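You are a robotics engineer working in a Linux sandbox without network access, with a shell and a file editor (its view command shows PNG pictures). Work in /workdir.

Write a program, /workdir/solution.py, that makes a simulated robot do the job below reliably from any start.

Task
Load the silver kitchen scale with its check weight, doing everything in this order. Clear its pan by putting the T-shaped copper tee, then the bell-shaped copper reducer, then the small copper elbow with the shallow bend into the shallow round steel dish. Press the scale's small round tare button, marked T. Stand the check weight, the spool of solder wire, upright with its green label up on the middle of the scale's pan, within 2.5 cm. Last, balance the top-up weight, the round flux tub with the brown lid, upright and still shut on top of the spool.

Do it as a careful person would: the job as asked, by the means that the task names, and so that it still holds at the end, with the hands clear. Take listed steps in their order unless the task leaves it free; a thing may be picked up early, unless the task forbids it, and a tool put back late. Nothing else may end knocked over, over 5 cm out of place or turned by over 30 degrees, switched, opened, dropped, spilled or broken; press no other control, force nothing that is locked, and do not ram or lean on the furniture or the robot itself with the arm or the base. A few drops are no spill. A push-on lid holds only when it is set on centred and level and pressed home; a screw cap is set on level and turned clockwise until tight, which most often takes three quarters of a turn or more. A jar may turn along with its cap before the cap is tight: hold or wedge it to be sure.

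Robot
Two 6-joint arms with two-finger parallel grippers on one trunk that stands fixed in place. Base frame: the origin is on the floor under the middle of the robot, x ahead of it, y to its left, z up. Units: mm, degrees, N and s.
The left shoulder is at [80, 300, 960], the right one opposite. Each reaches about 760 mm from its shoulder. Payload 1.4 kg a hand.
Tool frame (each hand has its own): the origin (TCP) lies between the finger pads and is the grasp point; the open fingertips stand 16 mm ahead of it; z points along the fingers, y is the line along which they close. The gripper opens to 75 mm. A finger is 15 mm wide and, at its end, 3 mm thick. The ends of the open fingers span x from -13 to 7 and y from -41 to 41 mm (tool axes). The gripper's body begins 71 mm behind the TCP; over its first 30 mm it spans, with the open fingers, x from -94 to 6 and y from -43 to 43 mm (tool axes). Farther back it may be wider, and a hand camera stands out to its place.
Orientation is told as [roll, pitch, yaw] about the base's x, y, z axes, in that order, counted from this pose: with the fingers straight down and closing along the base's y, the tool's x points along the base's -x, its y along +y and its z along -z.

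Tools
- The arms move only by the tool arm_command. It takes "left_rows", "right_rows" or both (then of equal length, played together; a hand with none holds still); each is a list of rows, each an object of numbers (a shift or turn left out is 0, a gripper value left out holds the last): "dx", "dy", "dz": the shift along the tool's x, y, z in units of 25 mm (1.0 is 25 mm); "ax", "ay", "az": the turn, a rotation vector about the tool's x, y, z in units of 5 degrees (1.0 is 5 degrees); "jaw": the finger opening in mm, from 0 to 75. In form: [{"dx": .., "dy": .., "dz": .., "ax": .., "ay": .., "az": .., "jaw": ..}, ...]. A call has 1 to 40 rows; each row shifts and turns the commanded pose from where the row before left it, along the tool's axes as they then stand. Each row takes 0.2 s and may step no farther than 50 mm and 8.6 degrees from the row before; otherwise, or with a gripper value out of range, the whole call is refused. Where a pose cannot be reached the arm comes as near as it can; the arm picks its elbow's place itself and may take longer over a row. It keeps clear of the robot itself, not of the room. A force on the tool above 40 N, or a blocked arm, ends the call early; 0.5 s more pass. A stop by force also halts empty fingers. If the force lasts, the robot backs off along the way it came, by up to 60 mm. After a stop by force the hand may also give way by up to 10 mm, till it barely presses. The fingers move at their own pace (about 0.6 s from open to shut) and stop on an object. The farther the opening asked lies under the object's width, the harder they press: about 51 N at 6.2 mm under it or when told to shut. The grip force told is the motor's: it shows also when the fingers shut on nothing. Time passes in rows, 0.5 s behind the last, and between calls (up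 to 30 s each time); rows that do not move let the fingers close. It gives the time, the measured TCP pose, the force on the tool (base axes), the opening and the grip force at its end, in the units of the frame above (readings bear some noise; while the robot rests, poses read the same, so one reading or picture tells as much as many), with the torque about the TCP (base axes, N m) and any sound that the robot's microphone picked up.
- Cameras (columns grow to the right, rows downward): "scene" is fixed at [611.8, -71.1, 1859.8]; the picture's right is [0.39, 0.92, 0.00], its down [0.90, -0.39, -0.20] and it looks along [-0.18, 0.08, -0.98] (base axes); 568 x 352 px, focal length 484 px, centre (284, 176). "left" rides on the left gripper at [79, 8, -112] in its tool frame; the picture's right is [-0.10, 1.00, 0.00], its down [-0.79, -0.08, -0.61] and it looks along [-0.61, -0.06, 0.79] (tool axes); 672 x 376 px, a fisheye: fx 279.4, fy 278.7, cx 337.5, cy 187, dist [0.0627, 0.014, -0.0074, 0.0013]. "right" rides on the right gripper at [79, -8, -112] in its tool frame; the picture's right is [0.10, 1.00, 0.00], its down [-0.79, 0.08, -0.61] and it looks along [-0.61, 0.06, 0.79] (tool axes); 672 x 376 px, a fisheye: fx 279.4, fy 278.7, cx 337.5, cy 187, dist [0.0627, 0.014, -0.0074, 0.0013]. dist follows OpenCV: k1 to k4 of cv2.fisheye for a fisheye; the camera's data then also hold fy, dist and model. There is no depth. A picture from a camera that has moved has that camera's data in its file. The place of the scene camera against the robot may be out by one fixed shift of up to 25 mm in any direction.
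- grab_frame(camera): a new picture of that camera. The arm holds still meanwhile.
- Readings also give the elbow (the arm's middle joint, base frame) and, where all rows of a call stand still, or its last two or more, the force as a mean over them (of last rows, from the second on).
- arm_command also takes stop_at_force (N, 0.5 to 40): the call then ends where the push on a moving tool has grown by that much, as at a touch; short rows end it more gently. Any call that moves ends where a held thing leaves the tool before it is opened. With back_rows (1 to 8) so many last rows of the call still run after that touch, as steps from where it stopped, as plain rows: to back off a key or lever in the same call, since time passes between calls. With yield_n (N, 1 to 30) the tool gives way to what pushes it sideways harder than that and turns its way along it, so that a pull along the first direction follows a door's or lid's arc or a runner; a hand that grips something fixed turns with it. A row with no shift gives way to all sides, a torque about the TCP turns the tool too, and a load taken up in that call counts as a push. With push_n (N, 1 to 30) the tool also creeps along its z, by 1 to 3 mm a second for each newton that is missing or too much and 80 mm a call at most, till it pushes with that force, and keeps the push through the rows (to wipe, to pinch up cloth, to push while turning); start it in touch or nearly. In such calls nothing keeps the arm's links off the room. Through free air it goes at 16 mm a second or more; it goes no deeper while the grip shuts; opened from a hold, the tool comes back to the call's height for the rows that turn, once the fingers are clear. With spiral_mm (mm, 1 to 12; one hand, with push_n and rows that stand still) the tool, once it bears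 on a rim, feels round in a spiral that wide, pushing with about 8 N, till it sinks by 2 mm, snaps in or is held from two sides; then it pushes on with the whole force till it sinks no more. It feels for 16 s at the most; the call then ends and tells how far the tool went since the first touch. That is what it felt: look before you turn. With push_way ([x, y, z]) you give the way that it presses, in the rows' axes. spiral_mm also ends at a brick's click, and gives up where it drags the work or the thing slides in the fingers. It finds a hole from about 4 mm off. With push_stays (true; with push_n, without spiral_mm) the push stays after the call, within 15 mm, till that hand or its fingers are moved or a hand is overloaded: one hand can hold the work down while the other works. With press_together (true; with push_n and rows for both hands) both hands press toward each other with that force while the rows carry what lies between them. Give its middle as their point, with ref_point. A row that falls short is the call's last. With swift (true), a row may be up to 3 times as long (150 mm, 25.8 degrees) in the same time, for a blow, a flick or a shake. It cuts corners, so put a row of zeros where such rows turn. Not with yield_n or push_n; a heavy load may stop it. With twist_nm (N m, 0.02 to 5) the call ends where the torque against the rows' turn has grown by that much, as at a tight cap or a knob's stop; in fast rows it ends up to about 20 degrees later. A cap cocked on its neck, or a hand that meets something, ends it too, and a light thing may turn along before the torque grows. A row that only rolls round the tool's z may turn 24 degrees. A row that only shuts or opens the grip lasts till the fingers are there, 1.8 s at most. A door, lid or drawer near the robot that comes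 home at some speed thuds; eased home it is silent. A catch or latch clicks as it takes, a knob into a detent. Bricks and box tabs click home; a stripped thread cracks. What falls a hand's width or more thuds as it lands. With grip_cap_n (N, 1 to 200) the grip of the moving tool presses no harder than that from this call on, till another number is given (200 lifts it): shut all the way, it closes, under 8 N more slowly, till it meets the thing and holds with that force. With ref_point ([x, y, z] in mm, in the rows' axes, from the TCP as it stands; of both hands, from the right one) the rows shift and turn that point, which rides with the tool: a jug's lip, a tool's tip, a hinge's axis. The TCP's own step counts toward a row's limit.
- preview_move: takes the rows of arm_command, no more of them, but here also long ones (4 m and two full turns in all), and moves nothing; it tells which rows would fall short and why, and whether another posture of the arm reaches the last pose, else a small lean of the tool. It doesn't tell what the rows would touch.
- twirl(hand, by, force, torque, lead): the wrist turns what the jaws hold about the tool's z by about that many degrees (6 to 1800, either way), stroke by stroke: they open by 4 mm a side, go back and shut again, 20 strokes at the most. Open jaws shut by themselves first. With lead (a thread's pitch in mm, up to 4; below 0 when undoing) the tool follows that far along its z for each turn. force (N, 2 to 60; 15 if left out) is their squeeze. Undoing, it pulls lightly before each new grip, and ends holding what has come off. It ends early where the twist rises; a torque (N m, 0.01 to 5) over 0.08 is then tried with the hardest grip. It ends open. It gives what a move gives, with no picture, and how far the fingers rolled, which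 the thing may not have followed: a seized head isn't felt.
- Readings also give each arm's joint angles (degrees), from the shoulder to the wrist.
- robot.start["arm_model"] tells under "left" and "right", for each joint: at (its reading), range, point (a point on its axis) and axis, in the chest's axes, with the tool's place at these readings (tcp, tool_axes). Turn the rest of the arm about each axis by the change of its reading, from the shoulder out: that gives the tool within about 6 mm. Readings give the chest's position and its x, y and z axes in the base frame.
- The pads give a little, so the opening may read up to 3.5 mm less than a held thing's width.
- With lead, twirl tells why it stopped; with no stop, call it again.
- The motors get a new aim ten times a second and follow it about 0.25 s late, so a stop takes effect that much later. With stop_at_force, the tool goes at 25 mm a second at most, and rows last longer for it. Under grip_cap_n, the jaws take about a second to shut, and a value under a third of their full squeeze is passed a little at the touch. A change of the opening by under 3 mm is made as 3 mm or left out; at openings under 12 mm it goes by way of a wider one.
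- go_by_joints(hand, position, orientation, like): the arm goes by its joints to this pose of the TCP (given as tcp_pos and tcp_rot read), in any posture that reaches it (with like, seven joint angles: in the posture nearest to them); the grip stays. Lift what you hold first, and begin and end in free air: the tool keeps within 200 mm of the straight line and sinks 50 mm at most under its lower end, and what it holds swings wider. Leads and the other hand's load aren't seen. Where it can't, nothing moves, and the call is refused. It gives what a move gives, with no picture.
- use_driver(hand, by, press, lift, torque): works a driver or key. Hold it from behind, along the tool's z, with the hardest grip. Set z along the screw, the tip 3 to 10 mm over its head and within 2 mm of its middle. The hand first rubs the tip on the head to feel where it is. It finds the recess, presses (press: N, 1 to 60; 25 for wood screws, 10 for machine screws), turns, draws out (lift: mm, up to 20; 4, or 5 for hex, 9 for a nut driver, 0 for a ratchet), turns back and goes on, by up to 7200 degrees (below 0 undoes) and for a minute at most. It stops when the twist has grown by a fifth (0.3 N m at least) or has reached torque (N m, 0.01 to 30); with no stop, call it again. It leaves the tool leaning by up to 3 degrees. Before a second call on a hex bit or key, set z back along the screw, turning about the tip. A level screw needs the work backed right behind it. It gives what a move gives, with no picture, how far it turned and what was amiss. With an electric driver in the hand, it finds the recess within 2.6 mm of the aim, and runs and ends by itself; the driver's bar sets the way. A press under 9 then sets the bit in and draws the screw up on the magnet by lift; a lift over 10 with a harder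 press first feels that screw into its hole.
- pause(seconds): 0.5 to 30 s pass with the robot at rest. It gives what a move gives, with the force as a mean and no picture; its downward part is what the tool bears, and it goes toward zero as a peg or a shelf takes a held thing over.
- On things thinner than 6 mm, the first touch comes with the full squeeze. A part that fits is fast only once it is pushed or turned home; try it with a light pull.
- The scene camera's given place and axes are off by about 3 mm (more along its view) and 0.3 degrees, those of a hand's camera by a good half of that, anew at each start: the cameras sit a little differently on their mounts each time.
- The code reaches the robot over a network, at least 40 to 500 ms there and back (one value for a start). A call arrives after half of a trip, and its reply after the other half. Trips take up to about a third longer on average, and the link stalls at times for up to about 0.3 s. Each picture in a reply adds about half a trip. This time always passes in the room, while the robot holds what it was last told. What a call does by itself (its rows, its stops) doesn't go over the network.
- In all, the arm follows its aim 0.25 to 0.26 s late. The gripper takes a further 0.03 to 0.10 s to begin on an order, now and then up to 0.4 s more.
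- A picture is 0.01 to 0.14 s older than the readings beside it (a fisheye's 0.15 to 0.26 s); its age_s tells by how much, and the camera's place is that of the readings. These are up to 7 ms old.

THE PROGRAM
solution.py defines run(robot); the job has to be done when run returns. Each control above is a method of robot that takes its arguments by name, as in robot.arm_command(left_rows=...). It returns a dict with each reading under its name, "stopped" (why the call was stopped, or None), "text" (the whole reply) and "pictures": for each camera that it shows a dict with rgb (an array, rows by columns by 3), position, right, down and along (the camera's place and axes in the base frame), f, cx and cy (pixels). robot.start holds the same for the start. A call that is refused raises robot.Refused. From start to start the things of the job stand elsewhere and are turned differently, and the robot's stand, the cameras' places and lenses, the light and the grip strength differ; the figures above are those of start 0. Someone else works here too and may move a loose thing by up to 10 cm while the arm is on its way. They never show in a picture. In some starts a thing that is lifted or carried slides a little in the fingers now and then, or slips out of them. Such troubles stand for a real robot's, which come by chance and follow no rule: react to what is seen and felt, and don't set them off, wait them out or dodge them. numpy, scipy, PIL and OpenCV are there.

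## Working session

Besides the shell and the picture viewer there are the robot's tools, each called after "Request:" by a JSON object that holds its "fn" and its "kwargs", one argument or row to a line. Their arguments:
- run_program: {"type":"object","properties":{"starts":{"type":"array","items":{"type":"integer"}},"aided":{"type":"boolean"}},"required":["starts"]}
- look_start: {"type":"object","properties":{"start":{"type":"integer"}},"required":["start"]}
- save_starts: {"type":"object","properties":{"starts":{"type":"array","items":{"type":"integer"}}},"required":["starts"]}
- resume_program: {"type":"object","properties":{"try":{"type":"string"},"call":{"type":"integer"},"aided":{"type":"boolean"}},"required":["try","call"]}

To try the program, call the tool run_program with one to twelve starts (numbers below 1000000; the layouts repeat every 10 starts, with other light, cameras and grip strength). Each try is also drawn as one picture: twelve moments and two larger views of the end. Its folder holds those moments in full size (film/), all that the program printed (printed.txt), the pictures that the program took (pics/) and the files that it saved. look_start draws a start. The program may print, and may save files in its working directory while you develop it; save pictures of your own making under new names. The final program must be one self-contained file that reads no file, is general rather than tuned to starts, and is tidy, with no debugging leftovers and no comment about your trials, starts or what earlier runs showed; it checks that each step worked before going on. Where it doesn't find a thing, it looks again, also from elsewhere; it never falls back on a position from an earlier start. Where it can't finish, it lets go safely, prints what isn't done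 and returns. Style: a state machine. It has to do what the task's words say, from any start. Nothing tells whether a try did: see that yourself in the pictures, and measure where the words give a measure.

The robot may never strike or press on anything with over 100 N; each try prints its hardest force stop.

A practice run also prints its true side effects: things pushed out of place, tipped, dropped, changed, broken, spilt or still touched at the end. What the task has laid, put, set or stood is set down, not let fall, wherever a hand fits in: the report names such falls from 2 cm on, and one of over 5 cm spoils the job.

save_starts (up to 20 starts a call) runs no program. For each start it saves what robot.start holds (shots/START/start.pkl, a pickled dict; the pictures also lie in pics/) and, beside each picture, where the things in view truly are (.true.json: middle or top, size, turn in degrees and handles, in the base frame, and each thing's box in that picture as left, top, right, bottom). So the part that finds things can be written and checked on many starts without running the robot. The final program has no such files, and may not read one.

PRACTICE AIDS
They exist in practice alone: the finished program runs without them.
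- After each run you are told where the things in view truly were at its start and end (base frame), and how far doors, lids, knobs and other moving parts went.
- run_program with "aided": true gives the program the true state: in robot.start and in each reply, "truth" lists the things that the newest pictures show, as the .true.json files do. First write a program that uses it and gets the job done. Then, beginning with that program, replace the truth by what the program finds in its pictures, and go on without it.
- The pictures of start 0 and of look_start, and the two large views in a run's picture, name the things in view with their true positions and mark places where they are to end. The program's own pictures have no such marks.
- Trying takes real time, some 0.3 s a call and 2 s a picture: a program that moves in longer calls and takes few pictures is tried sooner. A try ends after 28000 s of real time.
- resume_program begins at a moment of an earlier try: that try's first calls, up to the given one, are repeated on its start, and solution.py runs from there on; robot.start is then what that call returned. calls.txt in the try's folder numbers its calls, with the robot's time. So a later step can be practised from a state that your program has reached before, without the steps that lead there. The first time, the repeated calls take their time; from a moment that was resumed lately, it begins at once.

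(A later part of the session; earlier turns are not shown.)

```bash
cd /workdir && cat src/f_arm.py && cat src/a_geom.py
```

```text
# The arms

class Linkage:
    """The kinematics of an arm; its joints are swing, shoulder, elbow, wrist pitch, wrist bend and roll."""

    AXES = [UP, LEFT, LEFT, LEFT, AHEAD, UP]

    def __init__(self, model, chest):
        at, ranges, points, axes = (np.delete(np.array(model[key]), 2, 0) for key in ("at", "range", "point", "axis"))
        points = points + chest
        tool = Pose(model["tcp"] + chest, Rotation.from_matrix(np.transpose(model["tool_axes"])).as_matrix())
        wrist = points[4] + axes[4] * ((points[5] - points[4]) @ axes[4])
        self.base = np.r_[points[0, :2], points[1, 2]]
        self.links = np.linalg.norm(np.diff([self.base, *points[1:4], wrist], axis=0), axis=1)
        self.wrist = (wrist - tool.p) @ tool.R
        q = self.joints(tool)
        sense = np.sign(np.sum(axes * self.jacobian(q)[3:].T, axis=1))
        self.limits = np.sort(q[:, None] + sense[:, None] * np.radians(ranges - at[:, None]))
        self.limits[2, 0] = np.radians(10)

    def chain(self, q):
        """The joints' places from the base to the wrist, and the tool's axes."""
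        places, R = [self.base], np.eye(3)
        for k, (axis, link) in enumerate(zip(self.AXES, [AHEAD, UP, UP, UP, None, None])):
            R = R @ about(axis, q[..., k])
            if link is not None:
                places.append(places[-1] + R @ link * self.links[k])
        return places, R

    def pose(self, q):
        places, R = self.chain(q)
        return Pose(places[-1] - R @ self.wrist, R)

    def joints(self, pose):
        """Joint angles for poses; for one that is too far away the elbow comes out straight."""
        offset, upper, fore, hand = self.links
        x, y, z = np.moveaxis(pose.p + pose.R @ self.wrist - self.base, -1, 0)
        swing = np.arctan2(y, x)
        R = about(UP, -swing) @ pose.R
        pitch = np.arctan2(R[..., 0, 2], R[..., 2, 2]) % (2 * np.pi)
        out, rise = np.hypot(x, y) - offset - hand * np.sin(pitch), z - hand * np.cos(pitch)
        elbow = np.arccos(np.clip((out ** 2 + rise ** 2 - upper ** 2 - fore ** 2) / (2 * upper * fore), -1, 1))
        shoulder = np.arctan2(out, rise) - np.arctan2(fore * np.sin(elbow), upper + fore * np.cos(elbow))
        return np.stack([swing, shoulder, elbow, pitch - shoulder - elbow, -np.arcsin(np.clip(R[..., 1, 2], -1, 1)),
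                         np.arctan2(R[..., 1, 0], R[..., 1, 1])], -1)

    def spare(self, q):
        """The degrees that are left to the nearest limit of a joint."""
        return np.degrees(np.minimum(q - self.limits[:, 0], self.limits[:, 1] - q).min(axis=-1))

    def friction(self, q):
        """How far each joint trails its command; the shoulder's friction grows with the arm's reach."""
        return np.radians([0.18, max(0.3, apart(self.pose(q).p, self.base) / 680), 0.42, 0.42, 0.33, 0.28])

    def jacobian(self, q):
        return self.pose(q).twist_to(self.pose(q + 1e-5 * np.eye(6))).T / 1e-5


def variances(mm, degrees):
    return np.diag(np.repeat([mm, np.radians(degrees)], 3) ** 2)


class PoseError:
    """How the true hand lies off its reading: a Gaussian process over the postures it was seen in."""

    def __init__(self, linkage):
        self.linkage, self.sights, self.errors, self.noises = linkage, [], [], []

    def sight(self, q, number):
        in_tool = np.kron(np.diag([2.0, np.radians(2.5)]), self.linkage.pose(q).R)
        return q, number, np.hstack([np.eye(6, 3) * 15, self.linkage.jacobian(q) * np.radians(0.7), in_tool])

    @staticmethod
    def kernel(a, b):
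        alike, recent = np.exp(-np.sum((a[0] - b[0]) ** 2)), 0.5 ** abs(a[1] - b[1])
        return a[2] @ b[2].T + alike * variances(2, 0.5) + recent * variances(0.9, 0.25)

    def add(self, q, error, noise):
        """Take in an error that was seen in a posture, with its covariance."""
        self.sights.append(self.sight(q, len(self.sights) + 1))
        self.errors.append(error)
        self.noises.append(noise + variances(0.2, 0.05))
        gram = np.block([[self.kernel(a, b) for b in self.sights] for a in self.sights])
        self.inverse = np.linalg.inv(gram + block_diag(*self.noises))

    def predict(self, q, later=0):
        """Mean and covariance of the twist from the read pose to the true one."""
        here = self.sight(q, len(self.sights) + later)
        if not self.sights:
            return np.zeros(6), self.kernel(here, here)
        cross = np.hstack([self.kernel(here, other) for other in self.sights])
        gain = cross @ self.inverse
        return gain @ np.concatenate(self.errors), self.kernel(here, here) - gain @ cross.T


JOINT_STIFFNESS = vec(80, 80, 80, 10, 10, 10) * 1000
ROW_TIME, MOST_ROWS = 0.2, 40


def tool_axes(azimuth, lean, tilt=0.0):
    """Fingers leaning out from straight down toward an azimuth, their closing line tilted out of level."""
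    return yawed(azimuth) @ about(AHEAD, np.radians(tilt)) @ about(LEFT, -np.radians(lean)) @ TOOL_DOWN


def stride(twist):
    return np.maximum(np.linalg.norm(twist[..., :3], axis=-1), 200 * np.linalg.norm(twist[..., 3:], axis=-1))


class Arm:
    """One arm, moved by true poses in the frame of the scene camera."""

    def __init__(self, robot, side):
        self.robot, self.side = robot, side
        self.linkage = Linkage(robot.start["arm_model"][side], np.array(robot.start["chest position"]))
        self.error = PoseError(self.linkage)
        self.note(robot.start)
        self.command, self.jaw = self.read, self.width
        self.bias, self.free_bias = np.zeros(6), np.zeros(6)
        self.weight, self.borne, self.lever = 0.0, 0.0, np.zeros(3)

    def note(self, reply):
        """Keep the readings of a reply."""
        self.reply = reply
        axes = Rotation.from_euler("xyz", reply[f"{self.side}_tcp_rot"], degrees=True).as_matrix() @ TOOL_DOWN
        self.read, self.width = Pose(reply[f"{self.side}_tcp_pos"], axes), float(reply[f"{self.side}_width"])
        self.q = self.linkage.joints(self.read)

    @property
    def pose(self):
        return self.read.moved(self.error.predict(self.q)[0])

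    def heard(self, sound):
        return any(line.startswith("heard") and sound in line for line in self.reply["text"].splitlines())

    def bearing(self, point):
        return heading(point - self.linkage.base)

    def error_at(self, goal):
        return self.error.predict(self.linkage.joints(goal.moved(-self.error.predict(self.q)[0])))[0]

    def spare(self, poses, near):
        """For poses round a given one, the degrees that are left to the nearest limit of a joint."""
        return self.linkage.spare(self.linkage.joints(poses.moved(-self.error_at(near))))

    def send(self, postures, rest=2, **options):
        """Command these joint postures, a row each."""
        rows = []
        for q in postures:
            twist = self.command.twist_to(self.linkage.pose(q))
            parts = int(stride(twist) // 28) + 1
            for _ in range(parts):
                step = np.r_[twist[:3] @ self.command.R / 25, np.degrees(twist[3:] @ self.command.R) / 5] / parts
                rows.append(dict(zip(("dx", "dy", "dz", "ax", "ay", "az"), map(float, step))))
                self.command = self.command.moved(twist / parts)
        rows = [dict(row, jaw=float(self.jaw)) for row in rows + [{}] * rest]
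        for first in range(0, len(rows), MOST_ROWS):
            self.note(self.robot.arm_command(**{f"{self.side}_rows": rows[first:first + MOST_ROWS]}, **options))
            stopped = self.reply["stopped"]
            if stopped or "out of reach" in self.reply["text"]:
                self.relax()
            if stopped:
                raise Trouble(stopped.split(";")[0])

    def relax(self):
        """Make the pose that the hand has its commanded pose, after the robot has changed that by itself."""
        self.command = self.read
        position, orientation, like = (list(self.reply[f"{self.side}_{key}"])
                                       for key in ("tcp_pos", "tcp_rot", "joint angles"))
        self.note(self.robot.go_by_joints(hand=self.side, position=position, orientation=orientation, like=like))

    def bear(self, weight, lever=None):
        """From the next move on, hold up this weight (N) at a point of the tool."""
        if weight:
            self.lever, self.free_bias = lever, self.bias
        elif self.weight:
            self.bias = self.free_bias
        self.weight = weight

    def giving(self, q, force, point):
        """How far each joint must be commanded ahead for a force at a point of the tool."""
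        wrench = np.r_[force, np.cross(self.linkage.pose(q).R @ point, force)]
        return self.linkage.jacobian(q).T @ wrench / JOINT_STIFFNESS

    def postures(self, goals, speed):
        """Joint postures, a row apart, on a way through the goals that starts and ends gently."""
        stops = [self.pose, *goals]
        twists = np.array([a.twist_to(b) for a, b in zip(stops, stops[1:])])
        marks = np.r_[0, np.cumsum(stride(twists) + 1e-6)]
        times = np.linspace(0, 1, int(np.ceil(marks[-1] / (ROW_TIME * speed))) + 2)[1:]
        shares = 0.5 * times + 0.25 * (1 - np.cos(np.pi * times))
        places = np.interp(shares * marks[-1], marks, np.arange(len(marks)))
        legs = np.minimum(places.astype(int), len(twists) - 1)
        poses = Pose([stop.p for stop in stops], [stop.R for stop in stops])[legs]
        errors = np.outer(1 - shares, self.error.predict(self.q)[0]) + np.outer(shares, self.error_at(goals[-1]))
        path = self.linkage.joints(poses.moved(twists[legs] * (places - legs)[:, None]).moved(-errors))
        if self.linkage.spare(path).min() < min(-8, self.linkage.spare(self.q) - 1):
            raise Trouble("the way is out of reach")
        return path

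    def go(self, *goals, speed=130, touching=False):
        """Go through the goals, with the commands ahead of the joints by their friction and their sag."""
        before, path, lead, commands = self.q, self.postures(goals, speed), np.zeros(6), []
        weights, self.borne = np.linspace(self.borne, self.weight, len(path) + 1)[1:], self.weight
        for q, step, weight in zip(path, np.diff([before, *path], axis=0), weights):
            lead = np.clip(lead + step / np.radians(0.06), -1, 1)
            commands.append(q + lead * self.linkage.friction(q) + self.bias + self.giving(q, UP * weight, self.lever))
        self.send(commands)
        if touching:
            return
        miss = path[-1] - self.q
        if stride(self.read.twist_to(self.linkage.pose(path[-1]))) > 45:
            raise Trouble("the arm is held up")
        slid = (np.abs(lead) > 0.99) & (np.abs(path[-1] - before) > np.radians(0.1))
        self.bias = np.clip(self.bias + 0.5 * slid * miss, -0.06, 0.06)

    def push(self, force):
        """Build up a force (N) from the fingertips, by commanding each joint as far ahead as that takes."""
        ahead = self.giving(self.q, force, FINGERTIP)
        ahead += np.sign(ahead) * self.linkage.friction(self.q) * (np.abs(ahead * JOINT_STIFFNESS) > 100)
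        self.send([self.q + self.bias + share * ahead for share in np.linspace(0.2, 1, 5)], rest=3)

    def grip(self, opening, force=200):
        self.jaw = opening
        self.send([], rest=8 if opening == 0 else 4, grip_cap_n=force)

    def hide_in(self, camera):
        """Mark where the arm fills the scene camera's picture."""
        hand, ball = self.pose, 48 * unit(np.column_stack(grid(*[(-1, 0, 1)] * 3)))
        places = np.array(self.linkage.chain(self.q)[0]) + hand.p - self.read.p
        for link in zip(places, places[1:]):
            paint(camera, camera.blind, np.vstack([end + ball for end in link]), 1)
        paint(camera, camera.blind, hand.world(fingers(self.width, FINGER[:, 0]).reshape(-1, 3)), 1)
        paint(camera, camera.blind, hand.world(np.vstack([hand_body(), HAND_CAMERA + ball / 2])), 1)

    def look(self, things, slack):
        """Take a picture with the hand's camera and find from the things in it where the hand truly is.

        Gives the camera and the things as they fit the picture.
        """
        camera = Camera(self.robot.grab_frame(camera=self.side)["pictures"][self.side])
        blind_spots(camera, self.read, self.width)
        mount = self.read.inverse() @ camera
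        mean, spread = self.error.predict(self.q, later=1)
        expected = self.read.moved(mean) @ mount
        to_camera = np.eye(6)
        to_camera[:3, 3:] = np.cross(self.read.R @ mount.p, np.eye(3))
        prior = 2 * to_camera @ spread @ to_camera.T
        doubt = np.degrees(np.sqrt(np.trace(spread[3:, 3:]) + np.trace(spread[:3, :3]) / 250 ** 2))
        camera.p, camera.R = expected.p, expected.R
        results = []
        for aim in [np.eye(3)] + coarse_aim(camera, things, float(np.clip(1.5 * doubt, 3, 12))):
            camera.p, camera.R = expected.p, expected.R @ aim
            fitted = [thing.at(thing) for thing in things]
            covariance = fit(camera, fitted, slack, (expected, prior), (6, 4, 3, 2, 1.4, 1, 1)[0 if doubt > 2 else 2:])
            outline, off = Outline(camera, fitted), expected.twist_to(camera)
            match, share = outline.agreement(camera, len(things))
            score = np.sum((match - 0.15) * share * outline.expected) - off @ np.linalg.solve(prior, off)
            results.append((score, camera.p, camera.R, covariance, fitted))
        score, camera.p, camera.R, covariance, fitted = max(results, key=lambda result: result[0])
        if score > 8:
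            error = self.read.twist_to(Pose(camera.p, camera.R) @ mount.inverse())
            back = np.linalg.inv(to_camera)
            own_share = np.linalg.inv(np.linalg.inv(covariance) - 0.999 * np.linalg.inv(prior))
            seen = mean + back @ own_share @ np.linalg.solve(covariance, to_camera @ (error - mean))
            self.error.add(self.q, seen, back @ own_share @ back.T)
        return camera, fitted
"""Load the kitchen scale: clear its pan into the dish, tare it, and stack the spool and the tub on it.

The scene camera finds the things by fitting their outlines to its picture. The hands' cameras fit the same outlines
to tell where the soft arms truly are. A state machine (Job) does one step at a time and surveys the bench after each.
Units are mm, degrees and N; twists and joint angles are in radians.
"""
from collections import Counter, namedtuple

import cv2
import numpy as np
from scipy.linalg import block_diag
from scipy.spatial.transform import Rotation

AHEAD, LEFT, UP = np.eye(3)
TOOL_DOWN = np.diag([-1.0, 1.0, -1.0])


class Trouble(Exception):
    """A step did not go as planned."""


# Geometry

def vec(*values):
    return np.array(values, float)


def unit(v):
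    return v / np.maximum(np.linalg.norm(v, axis=-1, keepdims=True), 1e-9)


def turn(rotvec):
    """Rotation matrices for one or many rotation vectors."""
    rotvec = np.asarray(rotvec, float)
    angle = np.linalg.norm(rotvec, axis=-1)[..., None, None] / np.pi
    cross = np.cross(np.eye(3), rotvec[..., None, :])
    return np.eye(3) + np.sinc(angle) * cross + 0.5 * np.sinc(angle / 2) ** 2 * cross @ cross


def about(axis, radians):
    return turn(np.multiply.outer(radians, axis))


def turn_vector(R):
    return Rotation.from_matrix(R).as_rotvec()


def yawed(degrees):
    return about(UP, np.radians(degrees))


def heading(v):
    return np.degrees(np.arctan2(v[..., 1], v[..., 0]))


def apart(a, b):
    """The distance between two points as seen from above."""
    return np.linalg.norm((a - b)[..., :2], axis=-1)


def wrap(degrees, period=360.0):
    return (degrees + period / 2) % period - period / 2


def rotate(R, v):
    return np.einsum("...ij,...j->...i", R, v)


def grid(*choices):
    """Every combination of the choices, as one flat array for each."""
    return [values.ravel() for values in np.meshgrid(*choices, indexing="ij")]


class Pose:
    """A place and axes, or an array of them."""

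    def __init__(self, p, R=np.eye(3)):
        self.p, self.R = np.array(p, float), np.array(R, float)

    def __getitem__(self, index):
        return Pose(self.p[index], self.R[index])

    def __matmul__(self, inner):
        return Pose(self.p + rotate(self.R, inner.p), self.R @ inner.R)

    def inverse(self):
        back = np.swapaxes(self.R, -1, -2)
        return Pose(-rotate(back, self.p), back)

    def point(self, own):
        return self.p + self.R @ own

    def world(self, points):
        return points @ np.swapaxes(self.R, -1, -2) + self.p[..., None, :]

    def own(self, points):
        return (points - self.p) @ self.R

    def shifted(self, offset):
        return self.moved(np.concatenate([offset, np.zeros_like(offset)], -1))

    def moved(self, twist):
        return Pose(self.p + twist[..., :3], turn(twist[..., 3:]) @ self.R)

    def twist_to(self, other):
        return np.concatenate([other.p - self.p, turn_vector(other.R @ np.swapaxes(self.R, -1, -2))], -1)


class Camera:
    """A picture and the pose it was taken from."""

    def __init__(self, picture):
        self.rgb = np.ascontiguousarray(picture["rgb"][..., :3])
        self.p = np.array(picture["position"], float)
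        u, _, v = np.linalg.svd(np.array([picture[k] for k in ("right", "down", "along")], float).T)
        self.R = u @ v
        self.f = vec(picture["f"], picture.get("fy", picture["f"]))
        self.centre = vec(picture["cx"], picture["cy"])
        self.dist = np.array(picture["dist"], float) if picture.get("model") == "fisheye" else None
        r, g, b = cv2.split(cv2.GaussianBlur(self.rgb.astype(np.float32), (0, 0), 0.7))
        total = r + g + b + 40
        self.cues = cv2.merge([(2 * r - g - b) / total, (g - r) / total, np.log(total)])
        self.blind = np.zeros(self.rgb.shape[:2], np.uint8)

    def bend(self, angle):
        return 1 + np.polyval(np.r_[self.dist[::-1], 0.0], angle * angle)

    def lens(self, q):
        """The pixels of points given in the camera's own frame."""
        if self.dist is None:
            return q[..., :2] / np.maximum(q[..., 2:], 1.0) * self.f + self.centre
        r = np.maximum(np.hypot(q[..., 0], q[..., 1]), 1e-9)
        angle = np.arctan2(r, q[..., 2])
        return q[..., :2] * (angle * self.bend(np.minimum(angle, 1.5)) / r)[..., None] * self.f + self.centre

    def project(self, points):
        return self.lens((np.asarray(points, float) - self.p) @ self.R)

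    def ray(self, uv):
        """The directions in which these pixels look."""
        x = (np.asarray(uv, float) - self.centre) / self.f
        if self.dist is None:
            return unit(np.concatenate([x, np.ones_like(x[..., :1])], -1)) @ self.R.T
        bent = np.maximum(np.linalg.norm(x, axis=-1, keepdims=True), 1e-9)
        angle = bent
        for _ in range(8):
            angle = bent / self.bend(angle)
        return np.concatenate([x * np.sin(angle) / bent, np.cos(angle)], -1) @ self.R.T

    def on_level(self, uv, z):
        d = self.ray(uv)
        return self.p + d * (z - self.p[2]) / np.minimum(d[..., 2:], -1e-3)

    def colours(self, uv, image=None):
        """Warmth, greenness and brightness, or the values of another image, at these pixels."""
        flat = np.asarray(uv, np.float32).reshape(len(uv), -1, 2)
        image = self.cues if image is None else image
        out = cv2.remap(image, flat, None, cv2.INTER_LINEAR, borderMode=cv2.BORDER_REPLICATE)
        return out.reshape(uv.shape[:-1] + image.shape[2:])
```

```bash
cd /workdir && cat runs/045_start461/printed.txt | cut -c1-220 | head -40; echo; cat runs/045_start461/dbg.txt | cut -c1-200 | grep -n -i -E "spool|trouble" | head -90
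```

```text
Trouble in lift (spool): stopped in row 11 (right hand): the held thing left the tool
Trouble in carry (spool): stopped in row 11 (right hand): the held thing left the tool
Not seen: spool
Found the spool in a new pose.
Trouble in approach (spool): lost sight of the spool
The job is done.

11:    seek spool 0.48 [ 526.3 -137.9  897.5] 2 1
49:    seek spool 0.64 [ 526.3 -137.9  897.5] 2 1
85:    seek spool 0.65 [ 526.3 -138.1  897.5] 0 1
121:    seek spool 0.64 [ 526.3 -137.9  897.5] 2 1
140:    seek spool 0.65 [ 526.3 -138.   897.5] 0 1
141:approach spool None call 74 t 187.3
148:take spool right call 80 t 202.1
152:lift spool right call 83 t 208.8
154:put_back spool right call 85 t 213.0
156:open_hand spool right call 86 t 215.4
158:clear_view spool right call 87 t 218.2
160:survey spool None call 88 t 224.3
167:    seek spool 0.50 [ 529.6 -141.2  897.5] -4 1
168:approach spool None call 89 t 224.3
173:take spool right call 93 t 235.6
177:lift spool right call 96 t 242.6
181:carry spool right call 98 t 245.8
183:put_back spool right call 100 t 251.4
185:open_hand spool right call 101 t 253.8
187:clear_view spool right call 102 t 256.6
189:survey spool None call 103 t 264.4
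196:    seek spool 0.32 [537.1 -36.5 897.5] 0 1
197:search spool None call 104 t 264.4
200:    seek spool 0.14 [514.2 185.4 897.5] -179 1
204:    seek spool 0.17 [435.6  -3.7 915.5] 132 1
206:clear_view spool right call 110 t 289.3
207:survey spool None call 110 t 289.3
214:    seek spool 0.31 [534.  -37.6 897.5] -2 1
215:approach spool None call 111 t 289.3
218:    seek spool 0.00 [ 384.5 -164.1  897.5] 177 1
219:    seek spool 0.33 [543.5 -51.5 897.5] -33 1
223:    seek spool 0.00 [ 397.3 -180.2  897.5] -9 1
224:    seek spool 0.39 [548.9 -55.1 897.5] -20 1
225:put_back spool left call 118 t 304.5
226:open_hand spool left call 118 t 304.5
229:clear_view spool left call 120 t 310.4
231:survey spool None call 121 t 317.9
238:    seek spool 0.40 [535.1 -49.3 897.5] 6 1
239:approach spool None call 122 t 317.9
242:    seek spool 0.01 [ 386.6 -175.3  897.5] -173 1
243:    seek spool 0.35 [545.3 -42.8 897.5] -12 1
246:    seek spool 0.00 [ 388.8 -171.8  897.5] -176 1
247:    seek spool 0.35 [552.8 -43.9 897.5] -20 1
248:take spool left call 128 t 332.5
252:lift spool left call 131 t 340.2
256:carry spool left call 133 t 343.6
260:set_down spool left call 135 t 348.1
265:let_go spool left call 138 t 354.6
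269:clear_view spool left call 141 t 359.1
271:survey spool None call 142 t 366.9
278:    seek spool 0.57 [532.1  87.  915.5] 26 1
```

```bash
cd /workdir && sed -n 176,330p runs/045_start461/dbg.txt | cut -c1-200; ls runs/045_start461/ runs/045_start461/pics | head -80; cat src/b_things.py
```

```text
    grip 96 (0, 200) 55.6 53.7
lift spool right call 96 t 242.6
    go 97 to [ 523.2 -143.2  960.1] miss [1.1 1.1 1.5] 0.3 ln43 w55.6 F [ 1.1  0.2 -2.7]
    look 98 s86 err [-1.2  4.5  9.4] [ 0.4 -0.8  0.3] sca67/26 dis39/16 tee10/18 red68/37 spo45/51d3
    held [ 1.3 -0.2 -0.9] tilt 0
carry spool right call 98 t 245.8
    ! 99 ['stopped in row 11 (right hand): the held thing left the tool; the commanded pose is now the measured one']
put_back spool right call 100 t 251.4
    grip 101 (0, 200) 0.0 29.2
open_hand spool right call 101 t 253.8
    go 102 to [ 520.5   13.  1028.5] miss [ 1.7 -0.3  0. ] 0.2 ln49 w0.0 F [4.9 2.9 1.3]
clear_view spool right call 102 t 256.6
    go 103 to [ 276.4 -425.1 1050. ] miss [-0.9 -1.7 -0.1] 0.2 ln15 w38.1 F [-1.7  2.1 -2.2]
survey spool None call 103 t 264.4
    seek scale 0.59 [512.2  74.9 897.5] 0 1
    seek dish 0.65 [590.1 261.8 897.5] 0 1
    seek tub 0.68 [411.9 264.6 897.5] 0 1
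    seek reducer 0.69 [607.  240.5 910.5] 0 1
    seek tee 0.62 [600.7 284.5 922.5] 1 1
    seek elbow 0.46 [555.  254.5 919.3] 132 1
    seek spool 0.32 [537.1 -36.5 897.5] 0 1
search spool None call 104 t 264.4
    go 105 to [ 387.1  122.3 1042.5] miss [ 0.9 -0.3 -0.2] 0.5 ln20 w38.1 F [-3.6  3.2 -2.4]
    look 106 s139 err [0.9 2.9 9.7] [-1.  -0.6  1.6] sca52/89 dis58/45 tub57/21 tee39/52 red57/54 elb17/47 spo5/66
    seek spool 0.14 [514.2 185.4 897.5] -179 1
    go 107 to [ 256.9  453.8 1050. ] miss [-2.1 -2.3 -0.5] 0.2 ln15 w38.1 F [-1.9 -2.5 -2.2]
    go 108 to [ 375.4  -88.3 1042.5] miss [-1.2  0.3  0.1] 0.1 ln20 w38.1 F [-3.3 -2.8 -2.3]
    look 109 s90 err [-0.1  3.9  8.3] [ 0.6 -1.  -0.3] sca53/75 tub67/75 spo9/69
    seek spool 0.17 [435.6  -3.7 915.5] 132 1
    go 110 to [ 256.9 -454.  1050. ] miss [-0.5  0.1 -0.9] 0.3 ln15 w38.1 F [-2.   3.1 -2.4]
clear_view spool right call 110 t 289.3
survey spool None call 110 t 289.3
    seek scale 0.59 [512.3  74.8 897.5] 0 1
    seek dish 0.64 [590.  261.8 897.5] 0 1
    seek tub 0.68 [411.9 264.4 897.5] 0 1
    seek reducer 0.69 [606.9 240.7 910.5] 0 1
    seek tee 0.61 [600.6 284.6 922.5] 0 1
    seek elbow 0.45 [555.3 254.4 919.3] 132 1
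    seek spool 0.31 [534.  -37.6 897.5] -2 1
approach spool None call 111 t 289.3
    go 112 to [503.7   0.4 986.8] miss [ 4.1  1.6 -2.5] 0.3 ln43 w74.9 F [-5.5  3.2 -2.5]
    look 113 s18 err [0.8 5.3 9.2] [-1.   0.1  1.1] sca18/20 spo27/71
    seek spool 0.00 [ 384.5 -164.1  897.5] 177 1
    seek spool 0.33 [543.5 -51.5 897.5] -33 1
    look 115 s31 err [0.8 5.3 9.1] [-1.   0.1  1.1] sca18/21 spo37/69
    go 116 to [531.3 -37.  945.3] miss [ 1.  -0.7 -0.6] 0.1 ln46 w74.9 F [-4.5  3.7 -0.6]
    look 117 s25 err [0.  5.1 7.9] [-1.1  0.2  1. ] sca15/13 spo34/67d3
    seek spool 0.00 [ 397.3 -180.2  897.5] -9 1
    seek spool 0.39 [548.9 -55.1 897.5] -20 1
put_back spool left call 118 t 304.5
open_hand spool left call 118 t 304.5
    grip 119 (75.0,) 74.9 0.1
    go 120 to [514.  -15.4 981.5] miss [ 1.2 -0.5  0.1] 0.6 ln46 w74.9 F [ 4.1 -2.2  1.1]
clear_view spool left call 120 t 310.4
    go 121 to [ 256.9  453.8 1050. ] miss [-1.6 -3.4  0.6] 0.2 ln15 w38.1 F [-2.2 -3.2 -2.6]
survey spool None call 121 t 317.9
    seek scale 0.59 [512.1  75.  897.5] 1 1
    seek dish 0.64 [590.1 261.8 897.5] 0 1
    seek tub 0.68 [412.1 264.5 897.5] 0 1
    seek reducer 0.69 [606.9 240.6 910.5] 0 1
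    seek tee 0.61 [600.5 284.6 922.5] 0 1
    seek elbow 0.45 [554.8 255.4 919.3] 133 1
    seek spool 0.40 [535.1 -49.3 897.5] 6 1
approach spool None call 122 t 317.9
    go 123 to [495.9 -20.5 986.8] miss [ 1.7  0.7 -3.2] 0.2 ln43 w74.9 F [-4.8  3.9 -1.4]
    look 124 s19 err [-0.5  4.3  8.4] [-1.3 -0.1  1. ] sca1/16 spo31/71
    seek spool 0.01 [ 386.6 -175.3  897.5] -173 1
    seek spool 0.35 [545.3 -42.8 897.5] -12 1
    go 126 to [519.9 -37.3 946.5] miss [ 0.5  0.7 -1.1] 0.2 ln43 w74.9 F [-5.2  3.5 -1.1]
    look 127 s19 err [-0.9  3.7  8.5] [-1.3 -0.1  0.9] sca10/14 spo30/69d4
    seek spool 0.00 [ 388.8 -171.8  897.5] -176 1
    seek spool 0.35 [552.8 -43.9 897.5] -20 1
take spool left call 128 t 332.5
    go 129 to [535.5 -43.5 923. ] miss [1.2 0.6 0.5] 0.2 ln43 w74.9 F [-6.8  4.  -2. ]
    look 130 s17 err [-0.8  3.9  7.9] [-1.3 -0.1  0.9] sca23/14 spo27/68
    grip 131 (0, 200) 53.5 53.7
lift spool left call 131 t 340.2
    go 132 to [542.6 -47.9 966.7] miss [ 1.1 -1.4 -0.3] 0.1 ln45 w53.5 F [ 3.7 -2.7 -4.3]
    look 133 s29 err [-0.9  4.   8. ] [-1.4 -0.   0.9] sca0/5 spo43/56d2
    held [-0.2 -0.5  0.4] tilt 0
carry spool left call 133 t 343.6
    go 134 to [539.3  81.3 960.6] miss [ 1.3 -1.3 -0.1] 0.4 ln43 w53.5 F [ 5.4 -3.  -3. ]
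    look 135 s91 err [-1.6  4.3  9.3] [-1.3 -0.3  1. ] sca41/43 dis67/14 red69/40 elb34/8 spo46/46d6
    held [ 0.7 -0.   1. ] tilt 0
set_down spool left call 135 t 348.1
    go 136 to [539.1  79.8 938. ] miss [ 1.9 -1.   5.7] 1.2 ln44 w53.5 F [-1.1  0.2 -0.8]
    look 137 s84 err [-1.6  4.4  9.8] [-1.3 -0.4  1. ] sca38/45 dis71/12 red75/30 spo44/51
    held [ 0.8 -0.1  1.5] tilt 0
    go 138 to [541.1  78.9 937.9] miss [ 2.6 -1.   5. ] 0.9 ln45 w53.5 F [-2.4  1.1  2.2]
let_go spool left call 138 t 354.6
    grip 139 (61.5,) 61.6 0.1
    go 140 to [518.1  90.  981. ] miss [0.3 0.2 0.6] 0.2 ln45 w61.6 F [ 4.6 -2.4  0.6]
    look 141 s122 err [-0.7  5.1 12.8] [-1.1 -0.6  1.2] sca38/47 dis53/20 tee60/21 red58/45 elb16/21 spo49/71d13
clear_view spool left call 141 t 359.1
    go 142 to [ 256.9  453.8 1050. ] miss [-2.6 -2.1 -0.5] 0.4 ln15 w37.4 F [-3.  -2.8 -3.4]
survey spool None call 142 t 366.9
    seek scale 0.58 [512.2  75.  897.5] 0 1
    seek dish 0.64 [590.  261.8 897.5] 0 1
    seek tub 0.68 [411.9 263.5 897.5] 0 1
    seek reducer 0.69 [606.9 240.6 910.5] 0 1
    seek tee 0.61 [600.7 284.6 922.5] 1 1
    seek elbow 0.46 [554.9 254.6 919.3] 132 1
    seek spool 0.57 [532.1  87.  915.5] 26 1
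approach tub None call 143 t 366.9
    go 144 to [350.6 269.9 987.8] miss [ 1.  -0.1 -0.7] 0.2 ln43 w74.5 F [-0.5  1.4  2.1]
    look 145 s170 err [-2.5  3.8 11.7] [-1.2 -1.2  1.4] sca45/87 dis57/22 tub51/73 tee34/27 red70/42 elb0/11 spo51/53
    go 146 to [379.1 267.5 947.5] miss [ 1.  -1.1  0.8] 0.1 ln43 w74.5 F [-0.2  0.4  1.1]
    look 147 s142 err [-2.8  3.4 12.1] [-1.1 -1.2  1.2] sca46/80 dis69/20 tub48/73 tee3/22 red70/39 spo47/38
take tub left call 147 t 376.0
    go 148 to [400.8 265.1 924. ] miss [-2.  -0.1 -1.2] 0.4 ln43 w74.5 F [-3.3 -0.7 -0.5]
    look 149 s129 err [-3.9  3.5 11.2] [-1.3 -1.3  1.3] sca44/70 dis55/20 tub55/66d4 tee8/6 red68/33 spo63/24
    grip 150 (0, 200) 73.1 51.6
lift tub left call 150 t 383.6
    go 151 to [398.7 264.5 945.7] miss [ 3.4 -0.6  3.7] 1.0 ln44 w73.1 F [0.  0.8 0.7]
    look 152 s116 err [-3.6  4.2 11.2] [-1.3 -1.2  1.3] sca44/76 dis53/11 red48/34 spo47/50 tub44/63d2
    held [ 1.7 -1.4  2.8] tilt 0
carry tub left call 152 t 386.5
    go 153 to [514.7  95.5 995.3] miss [-0.7  0.6 -2. ] 0.3 ln43 w73.1 F [-3.8  3.4 -2.8]
    look 154 s181 err [-1.   5.5 10.6] [-1.3 -0.6  1.1] sca40/51 dis76/23 tee26/31 red62/54 elb17/33 spo63/54 tub66/66d3
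    held [ 4.2 -2.2  1.7] tilt 0
set_down tub left call 154 t 392.1
    go 155 to [510.6  96.1 980.3] miss [ 1.8 -1.4  2. ] 0.3 ln43 w73.1 F [0.8 0.5 0.1]
    look 156 s159 err [-1.2  5.8 11.5] [-0.8 -0.7  1.2] sca42/53 dis53/22 tee51/31 red58/46 elb21/31 spo58/38 tub65/66
    held [ 4.9 -2.9  2. ] tilt 0
    go 157 to [512.3  95.  980.4] miss [ 2.1 -0.6  1.8] 0.6 ln44 w73.1 F [1.4 0.  2.8]
let_go tub left call 157 t 398.1
    grip 158 (75.0,) 74.9 0.0
    look 160 s172 err [-1.5  4.8 11.5] [-1.2 -0.9  1.2] sca41/67 dis54/22 tee36/32 red64/42 elb7/28 spo66/42 tub64/78
    go 161 to [ 480.7  110.  1001.5] miss [ 1.2 -0.9 -0.1] 0.1 ln40 w74.9 F [ 1.1  0.6 -1.7]
    look 162 s178 err [-1.2  4.9 11. ] [-1.4 -0.8  1.2] sca44/67 dis65/33 tee29/48 red63/52 elb9/33 spo58/35 tub60/74d2
clear_view tub left call 162 t 405.6
    go 163 to [ 256.9  453.8 1050. ] miss [-2.5 -1.7 -0.1] 0.3 ln15 w38.1 F [-2.5 -2.3 -2.8]
survey tub None call 163 t 412.8
    seek scale 0.58 [512.4  74.6 897.5] 0 1
    seek dish 0.65 [590.2 261.9 897.5] 0 1
    seek tub 0.62 [532.1  83.9 957.5] 0 1
    seek reducer 0.70 [606.8 240.7 910.5] 0 1
    seek tee 0.61 [600.6 284.7 922.5] 0 1
    seek elbow 0.45 [555.4 255.1 919.3] 133 1
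report None None call 164 t 412.8
runs/045_start461/:
calls.txt
dbg.txt
film
film.png
log.pkl
looks.pkl
pics
printed.txt
solution.py

runs/045_start461/pics:
000_left.json
000_left.png
000_right.json
000_right.png
000_scene.json
000_scene.png
004_scene.json
004_scene.png
007_left.json
007_left.png
009_left.json
009_left.png
012_left.json
012_left.png
014_left.json
014_left.png
018_left.json
018_left.png
021_left.json
021_left.png
023_left.json
023_left.png
028_left.json
028_left.png
031_scene.json
031_scene.png
034_left.json
034_left.png
036_left.json
036_left.png
039_left.json
039_left.png
043_left.json
043_left.png
046_left.json
046_left.png
048_left.json
048_left.png
053_left.json
053_left.png
056_scene.json
056_scene.png
059_left.json
059_left.png
061_left.json
061_left.png
064_left.json
064_left.png
068_left.json
068_left.png
070_left.json
070_left.png
073_left.json
073_left.png
077_left.json
077_left.png
080_scene.json
080_scene.png
082_left.json
082_left.png
083_scene.json
083_scene.png
085_left.json
085_left.png
086_scene.json
086_scene.png
088_left.json
088_left.png


# The things of the job

# Kinds of edge: weights of the cues (warmth, greenness, brightness), inside minus outside.
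WARM, LABEL, SCREEN, DARK, BRIGHT, ANY = range(6)
EDGE_CUES = np.array([[22.0, 0, 0], [0, 50.0, -1.5], [0, 90.0, 0], [0, 0, -5.0], [0, 0, 4.0], [0, 0, 9.0]])

SCALE_TOP = 18.0
PAN_MIDDLE = vec(18, 0, SCALE_TOP)
BUTTON = vec(-86, -55, SCALE_TOP + 3)
DISH_RIM, DISH_FLOOR, DISH_DEPTH, DISH_BASE = 74.5, 63.0, 42.0, 13.0
SPOOL_RADIUS, COIL_RADIUS, SPOOL_HEIGHT = 29.0, 25.4, 42.0
LID_RADIUS, LID_UNDERSIDE, TUB_HEIGHT = 38.0, 29.0, 39.0


class Cone:
    """A cut cone round the line from a to b."""

    def __init__(self, a, b, radius_a, radius_b=None):
        self.a, self.b = vec(*a), vec(*b)
        self.ra, self.rb = radius_a, radius_a if radius_b is None else radius_b
        self.length = np.linalg.norm(self.b - self.a)
        self.axis = (self.b - self.a) / self.length
        self.u = unit(np.cross(self.axis, np.eye(3)[np.argmin(np.abs(self.axis))]))
        self.v = np.cross(self.axis, self.u)
        angles = np.linspace(0, 2 * np.pi, int(16 + max(self.ra, self.rb)), endpoint=False)
        self.spokes = np.cos(angles)[:, None] * self.u + np.sin(angles)[:, None] * self.v
        self.corners = np.vstack([self.a + self.ra * self.spokes, self.b + self.rb * self.spokes])
        ends = self.corners.reshape(2, -1, 3)[:, ::3]
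        self.skin = np.vstack([self.a, *np.linspace(*ends, int(self.length // 11) + 2)])

    def contour(self, eye):
        """Points and tangents of the outline seen from eye."""
        slope = (self.rb - self.ra) / self.length
        sight = eye - self.a
        level = self.ra + slope * (sight @ self.axis)
        facing = self.spokes @ sight > level
        points, tangents = [], []
        for end, radius, side in ((self.a, self.ra, -1), (self.b, self.rb, 1)):
            spokes = self.spokes[facing != (side * (eye - end) @ self.axis > 0)]
            points.append(end + radius * spokes)
            tangents.append(np.cross(self.axis, spokes))
        off_axis = np.hypot(sight @ self.u, sight @ self.v)
        if off_axis > abs(level) and self.length > 4:
            share = ((np.arange(self.length // 3) + 0.5) / (self.length // 3))[:, None]
            for side in (-1, 1):
                angle = np.arctan2(sight @ self.v, sight @ self.u) + side * np.arccos(level / off_axis)
                spoke = np.cos(angle) * self.u + np.sin(angle) * self.v
                start, stop = self.a + self.ra * spoke, self.b + self.rb * spoke
                points.append(start + share * (stop - start))
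                tangents.append(np.tile(unit(stop - start), (len(share), 1)))
        return np.vstack(points), np.vstack(tangents)

    def distance(self, points):
        along = (points - self.a) @ self.axis
        radial = np.linalg.norm(points - self.a - along[..., None] * self.axis, axis=-1)
        out = radial - (self.ra + (self.rb - self.ra) * np.clip(along / self.length, 0, 1))
        return box_distance(np.stack([out, np.abs(along - self.length / 2) - self.length / 2], -1))


class Mouth(Cone):
    """The opening of a tube, which looks dark only from in front."""

    def contour(self, eye):
        in_front = unit(eye - self.a) @ self.axis > 0.85
        return [rows if in_front else rows[:0] for rows in super().contour(eye)]


class Plate:
    """A level rectangle with round corners, reaching from its face down by depth."""

    def __init__(self, middle, half_x, half_y, corner, depth=0.0):
        self.middle, self.half, self.depth = vec(*middle), vec(half_x, half_y), depth
        ring = [vec(sx * (half_x - corner) + corner * np.cos(a), sy * (half_y - corner) + corner * np.sin(a), 0)
                for k, (sx, sy) in enumerate(((1, 1), (-1, 1), (-1, -1), (1, -1)))
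                for a in np.radians(90 * k + np.linspace(0, 90, 7))]
        ring = np.array(ring + ring[:1])
        way = np.r_[0, np.cumsum(np.linalg.norm(np.diff(ring, axis=0), axis=1))]
        stops = np.linspace(0, way[-1], int(30 + way[-1] / 10), endpoint=False)
        before, on, after = (np.stack([np.interp(stops + step, way, side, period=way[-1]) for side in ring.T], -1)
                             for step in (-0.5, 0, 0.5))
        self.points, self.tangents = self.middle + on, unit(after - before)
        self.corners = np.vstack([self.middle + ring, self.points])

    def contour(self, eye):
        return self.points, self.tangents

    def distance(self, points):
        offset = points - self.middle + UP * self.depth / 2
        return box_distance(np.abs(offset) - np.r_[self.half, self.depth / 2])


class DishWall:
    """The sloping wall of the dish."""

    foot, brim = vec(DISH_FLOOR, DISH_BASE), vec(DISH_RIM - 1.5, DISH_DEPTH - 1.5)

    def distance(self, points):
        offset = np.stack([np.hypot(points[..., 0], points[..., 1]), points[..., 2]], -1) - self.foot
        slope = self.brim - self.foot
        share = np.clip(offset @ slope / (slope @ slope), -0.4, 1)
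        return np.linalg.norm(offset - share[..., None] * slope, axis=-1) - 2


def box_distance(excess):
    return np.linalg.norm(np.maximum(excess, 0), axis=-1) + np.minimum(excess.max(axis=-1), 0)


def upright(bottom, top, radius, top_radius=None, at=(0, 0)):
    return Cone((*at, bottom), (*at, top), radius, top_radius)


# The spool's loose end of wire, and the spool's middle without and with it.
WIRE_END = Cone((-10, 26.5, 37.5), (-95, 26.5, 37.5), 1.5)
SPOOL_MIDDLES = np.array([(0, 0, 21), (-33, 0, 21)], float)

# The parts of each thing in its own frame, hindmost first: kind of edge and shapes.
SHAPES = {
    "scale": [(ANY, [Plate((0, 0, SCALE_TOP - 2), 110, 85.5, 20, SCALE_TOP - 2)]),
              (SCREEN, [Plate((-86, 0, SCALE_TOP), 12, 30, 0.5)]),
              (DARK, [upright(SCALE_TOP, BUTTON[2] - 0.7, 8.7, at=BUTTON[:2])])],
    "dish": [(ANY, [upright(DISH_DEPTH - 3, DISH_DEPTH - 1, DISH_RIM)]),
             (BRIGHT, [upright(DISH_BASE - 0.1, DISH_BASE, DISH_FLOOR)])],
    "spool": [(ANY, [upright(0, 2.5, SPOOL_RADIUS)]), (ANY, [upright(2.5, SPOOL_HEIGHT - 2.5, COIL_RADIUS)]),
              (None, [WIRE_END]), (ANY, [upright(SPOOL_HEIGHT - 2.5, SPOOL_HEIGHT, SPOOL_RADIUS)]),
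              (LABEL, [upright(SPOOL_HEIGHT, SPOOL_HEIGHT + 0.1, 25.5)])],
    "tub": [(ANY, [upright(0, LID_UNDERSIDE, 34)]),
            (WARM, [upright(LID_UNDERSIDE + 0.5, TUB_HEIGHT - 1.3, LID_RADIUS - 0.5)])],
    "tee": [(WARM, [Cone((-9, 0, -0.4), (29, 0, 1.3), 12), Cone((-18, 0, -0.8), (-9, 0, -0.4), 8.3, 12),
                    Cone((-29, 0, -1.3), (-18, 0, -0.8), 8.3), Cone((-2, 0, 0), (-2, 26, -1.6), 9)])],
    "elbow": [(WARM, [Cone((-19.4, 0, 0), (0.5, 0, 0), 8.4), Cone((-0.4, -0.4, 0), (13.3, 13.3, 0), 8.4)])],
    "reducer": [(WARM, [upright(0, 31, 21.7), upright(31, 52, 21.7, 8.4), upright(52, 67.5, 8.4)]),
                (DARK, [Mouth((0, 0, 67.5), (0, 0, 67.6), 6.5)])],
}
FITTINGS = ("tee", "reducer", "elbow")

# The ways in which a thing can lie at rest: its axes, the height of its origin, and the step of its possible yaws.
STANDING = np.eye(3), 0, 360
RESTS = {"dish": [STANDING], "spool": [STANDING], "tub": [STANDING], "elbow": [(np.eye(3), 8.8, 15)],
         "reducer": [STANDING, (about(LEFT, np.pi / 2), 21.7, 15)],
         "tee": [(about(AHEAD, np.radians(roll)), 12, 15) for roll in (0, 180, 52, 128)]}


class Thing(Pose):
    """A thing of the job, with its pose in the frame of the scene camera."""

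    def __init__(self, name, p, R=np.eye(3)):
        super().__init__(p, R)
        self.name, self.parts = name, SHAPES[name]
        self.shapes = [shape for _, shapes in self.parts for shape in shapes]

    def at(self, pose):
        return Thing(self.name, pose.p, pose.R)

    def corners(self):
        return self.world(np.vstack([shape.corners for shape in self.shapes]))

    def skin(self):
        return self.world(np.vstack([shape.skin for shape in self.shapes]))

    def middle(self):
        return self.point(np.vstack([shape.corners for kind, shapes in self.parts if kind is not None
                                     for shape in shapes]).mean(axis=0))

    def anchor(self):
        """The point that is to come to the goal; the spool's lies between its two middles."""
        return self.point(vec(0.59, 0.41) @ SPOOL_MIDDLES) if self.name == "spool" else self.middle()

    def foot(self):
        return self.corners()[:, 2].min()

    def leans(self):
        return 0.3 < abs(self.R[2, 2]) < 0.8
```

View /workdir/runs/045_start461/film.png

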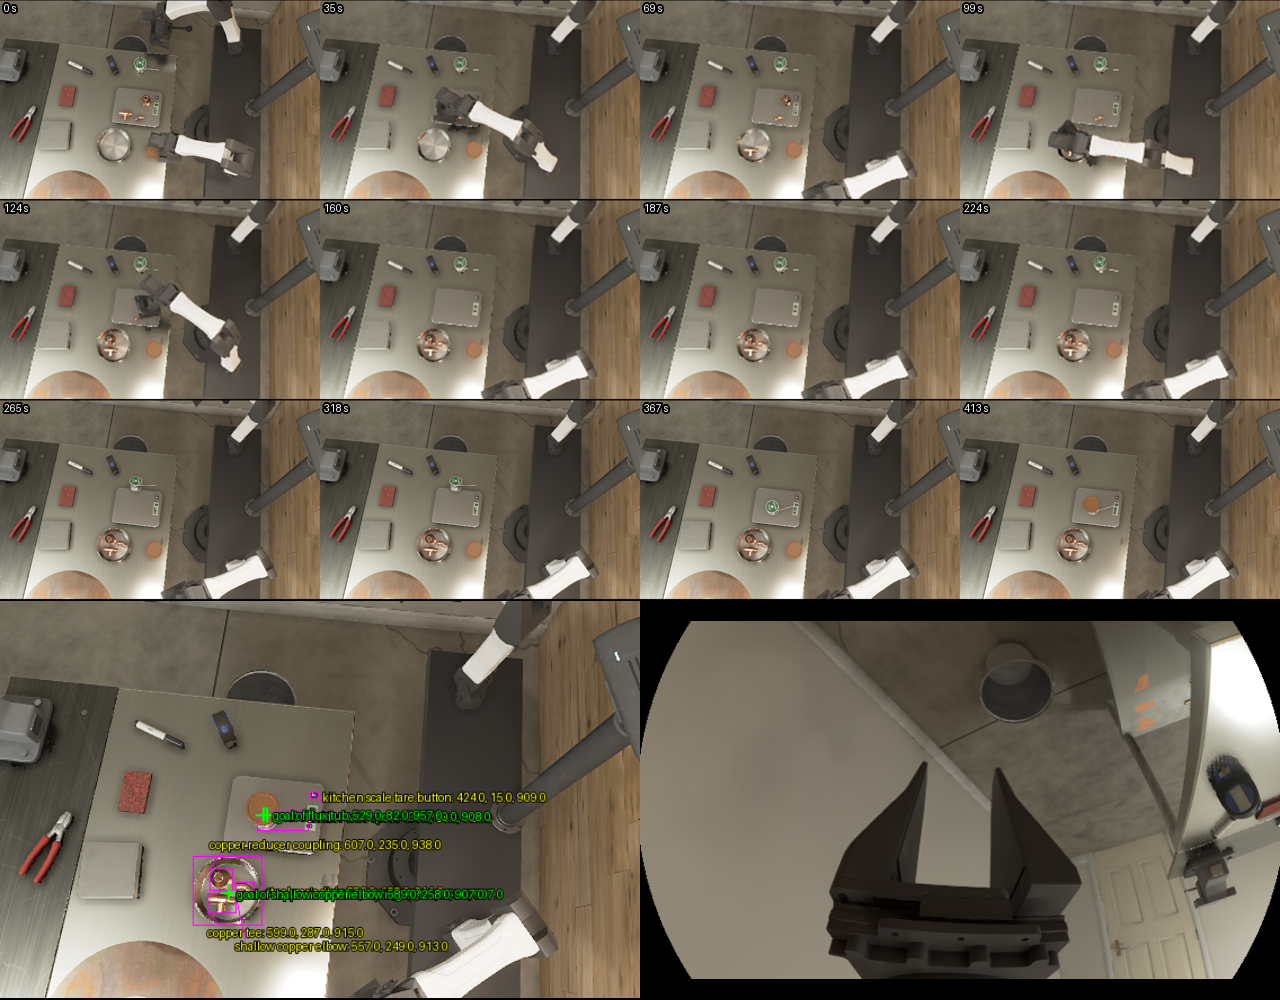

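```bash
cd /workdir && grep -l "left the tool\|has slipped" runs/0[2-4]*_start*/printed.txt | while read f; do d=$(dirname $f); echo "== $d"; grep -h "left the tool\|has slipped" $f | cut -c1-110; done | head -120; cat tmp/brief.py | head -40
```

```text
== runs/022_start1
Trouble in carry (reducer): stopped in row 6 (left hand): the held thing left the tool
== runs/022_start2
Trouble in lift (tee): stopped in row 6 (left hand): the held thing left the tool
== runs/026_start106
Trouble in lift (spool): stopped in row 10 (right hand): the held thing left the tool
== runs/027_start140
Trouble in lift (spool): stopped in row 10 (right hand): the held thing left the tool
== runs/028_start206
Trouble in carry (spool): stopped in row 8 (right hand): the held thing left the tool
== runs/029_start208
Trouble in lift (tee): stopped in row 10 (left hand): the held thing left the tool
Trouble in lift (tee): stopped in row 6 (left hand): the held thing left the tool
Trouble in lift (tee): stopped in row 9 (left hand): the held thing left the tool
== runs/029_start209
Trouble in lift (spool): stopped in row 9 (right hand): the held thing left the tool
== runs/030_start307
Trouble in take (tee): stopped in row 5 (left hand): the held thing left the tool
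== runs/031_start403
Trouble in lift (reducer): stopped in row 8 (left hand): the held thing left the tool
Trouble in carry (reducer): stopped in row 13 (left hand): the held thing left the tool
== runs/031_start419
Trouble in lift (reducer): stopped in row 9 (left hand): the held thing left the tool
== runs/032_start310
Trouble in carry (tee): stopped in row 6 (left hand): the held thing left the tool
== runs/032_start317
Trouble in lift (reducer): stopped in row 4 (left hand): the held thing left the tool
Trouble in take (reducer): stopped in row 1 (left hand): the held thing left the tool
== runs/033_start326
Trouble in carry (reducer): stopped in row 13 (left hand): the held thing left the tool
== runs/033_start329
Trouble in lift (tee): stopped in row 8 (left hand): the held thing left the tool
== runs/035_start428
Trouble in lift (spool): stopped in row 11 (right hand): the held thing left the tool
== runs/036_start434
Trouble in carry (tee): stopped in row 7 (left hand): the held thing left the tool
== runs/036_start436
Trouble in take (elbow): stopped in row 3 (left hand): the held thing left the tool
== runs/037_start444
Trouble in lift (tub): stopped in row 8 (left hand): the held thing left the tool
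== runs/038_start443
Trouble in lift (elbow): stopped in row 6 (left hand): the held thing left the tool
Trouble in lift (spool): stopped in row 8 (right hand): the held thing left the tool
== runs/040_start456
Trouble in carry (reducer): stopped in row 9 (left hand): the held thing left the tool
== runs/044_start456
Trouble in carry (reducer): stopped in row 9 (left hand): the held thing left the tool
== runs/045_start461
Trouble in lift (spool): stopped in row 11 (right hand): the held thing left the tool
Trouble in carry (spool): stopped in row 11 (right hand): the held thing left the tool
== runs/045_start466
Trouble in carry (tee): stopped in row 8 (left hand): the held thing left the tool
== runs/045_start468
Trouble in lift (reducer): stopped in row 9 (left hand): the held thing left the tool
# brief.py RUNNUMBER: compact check of a run's logs
import sys,glob,re
for d in sorted(glob.glob(f'/workdir/runs/{sys.argv[1]}_*')):
    L=open(d+'/dbg.txt').read().split('\n'); out=[]; st=''
    for l in L:
        w=l.split()
        if not w: continue
        if l[0]!=' ':
            st=w[0]+':'+(w[1] if len(w)>1 else '')
            if w[0] in('search','put_back','put_down','rise','Traceback'): out.append(st+'@'+w[-3])
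            if w[0]=='take': out.append(w[1][:3]+w[2][0].upper())
        elif w[0]=='look' and int(w[2][1:])<30: out.append(f'[{st} look{w[1]} {w[2]}]')
        elif w[0]=='go':
            m=[float(x) for x in re.search(r'miss \[([^]]*)\]',l)[1].split()]
            if max(map(abs,m))>6.5: out.append(f'[{st} go{w[1]} miss {m}]')
        elif w[0]=='seek' and not st.startswith('survey'): out.append(f'[{st} seek {w[1]} {w[2]}]')
        elif w[0]=='!' : out.append(f'[{st} {l.strip()[2:90]}]')
        elif w[0]=='grip' and '(0,' in l: out.append(w[-2])
    print(d.split('/')[-1],' '.join(out))
```

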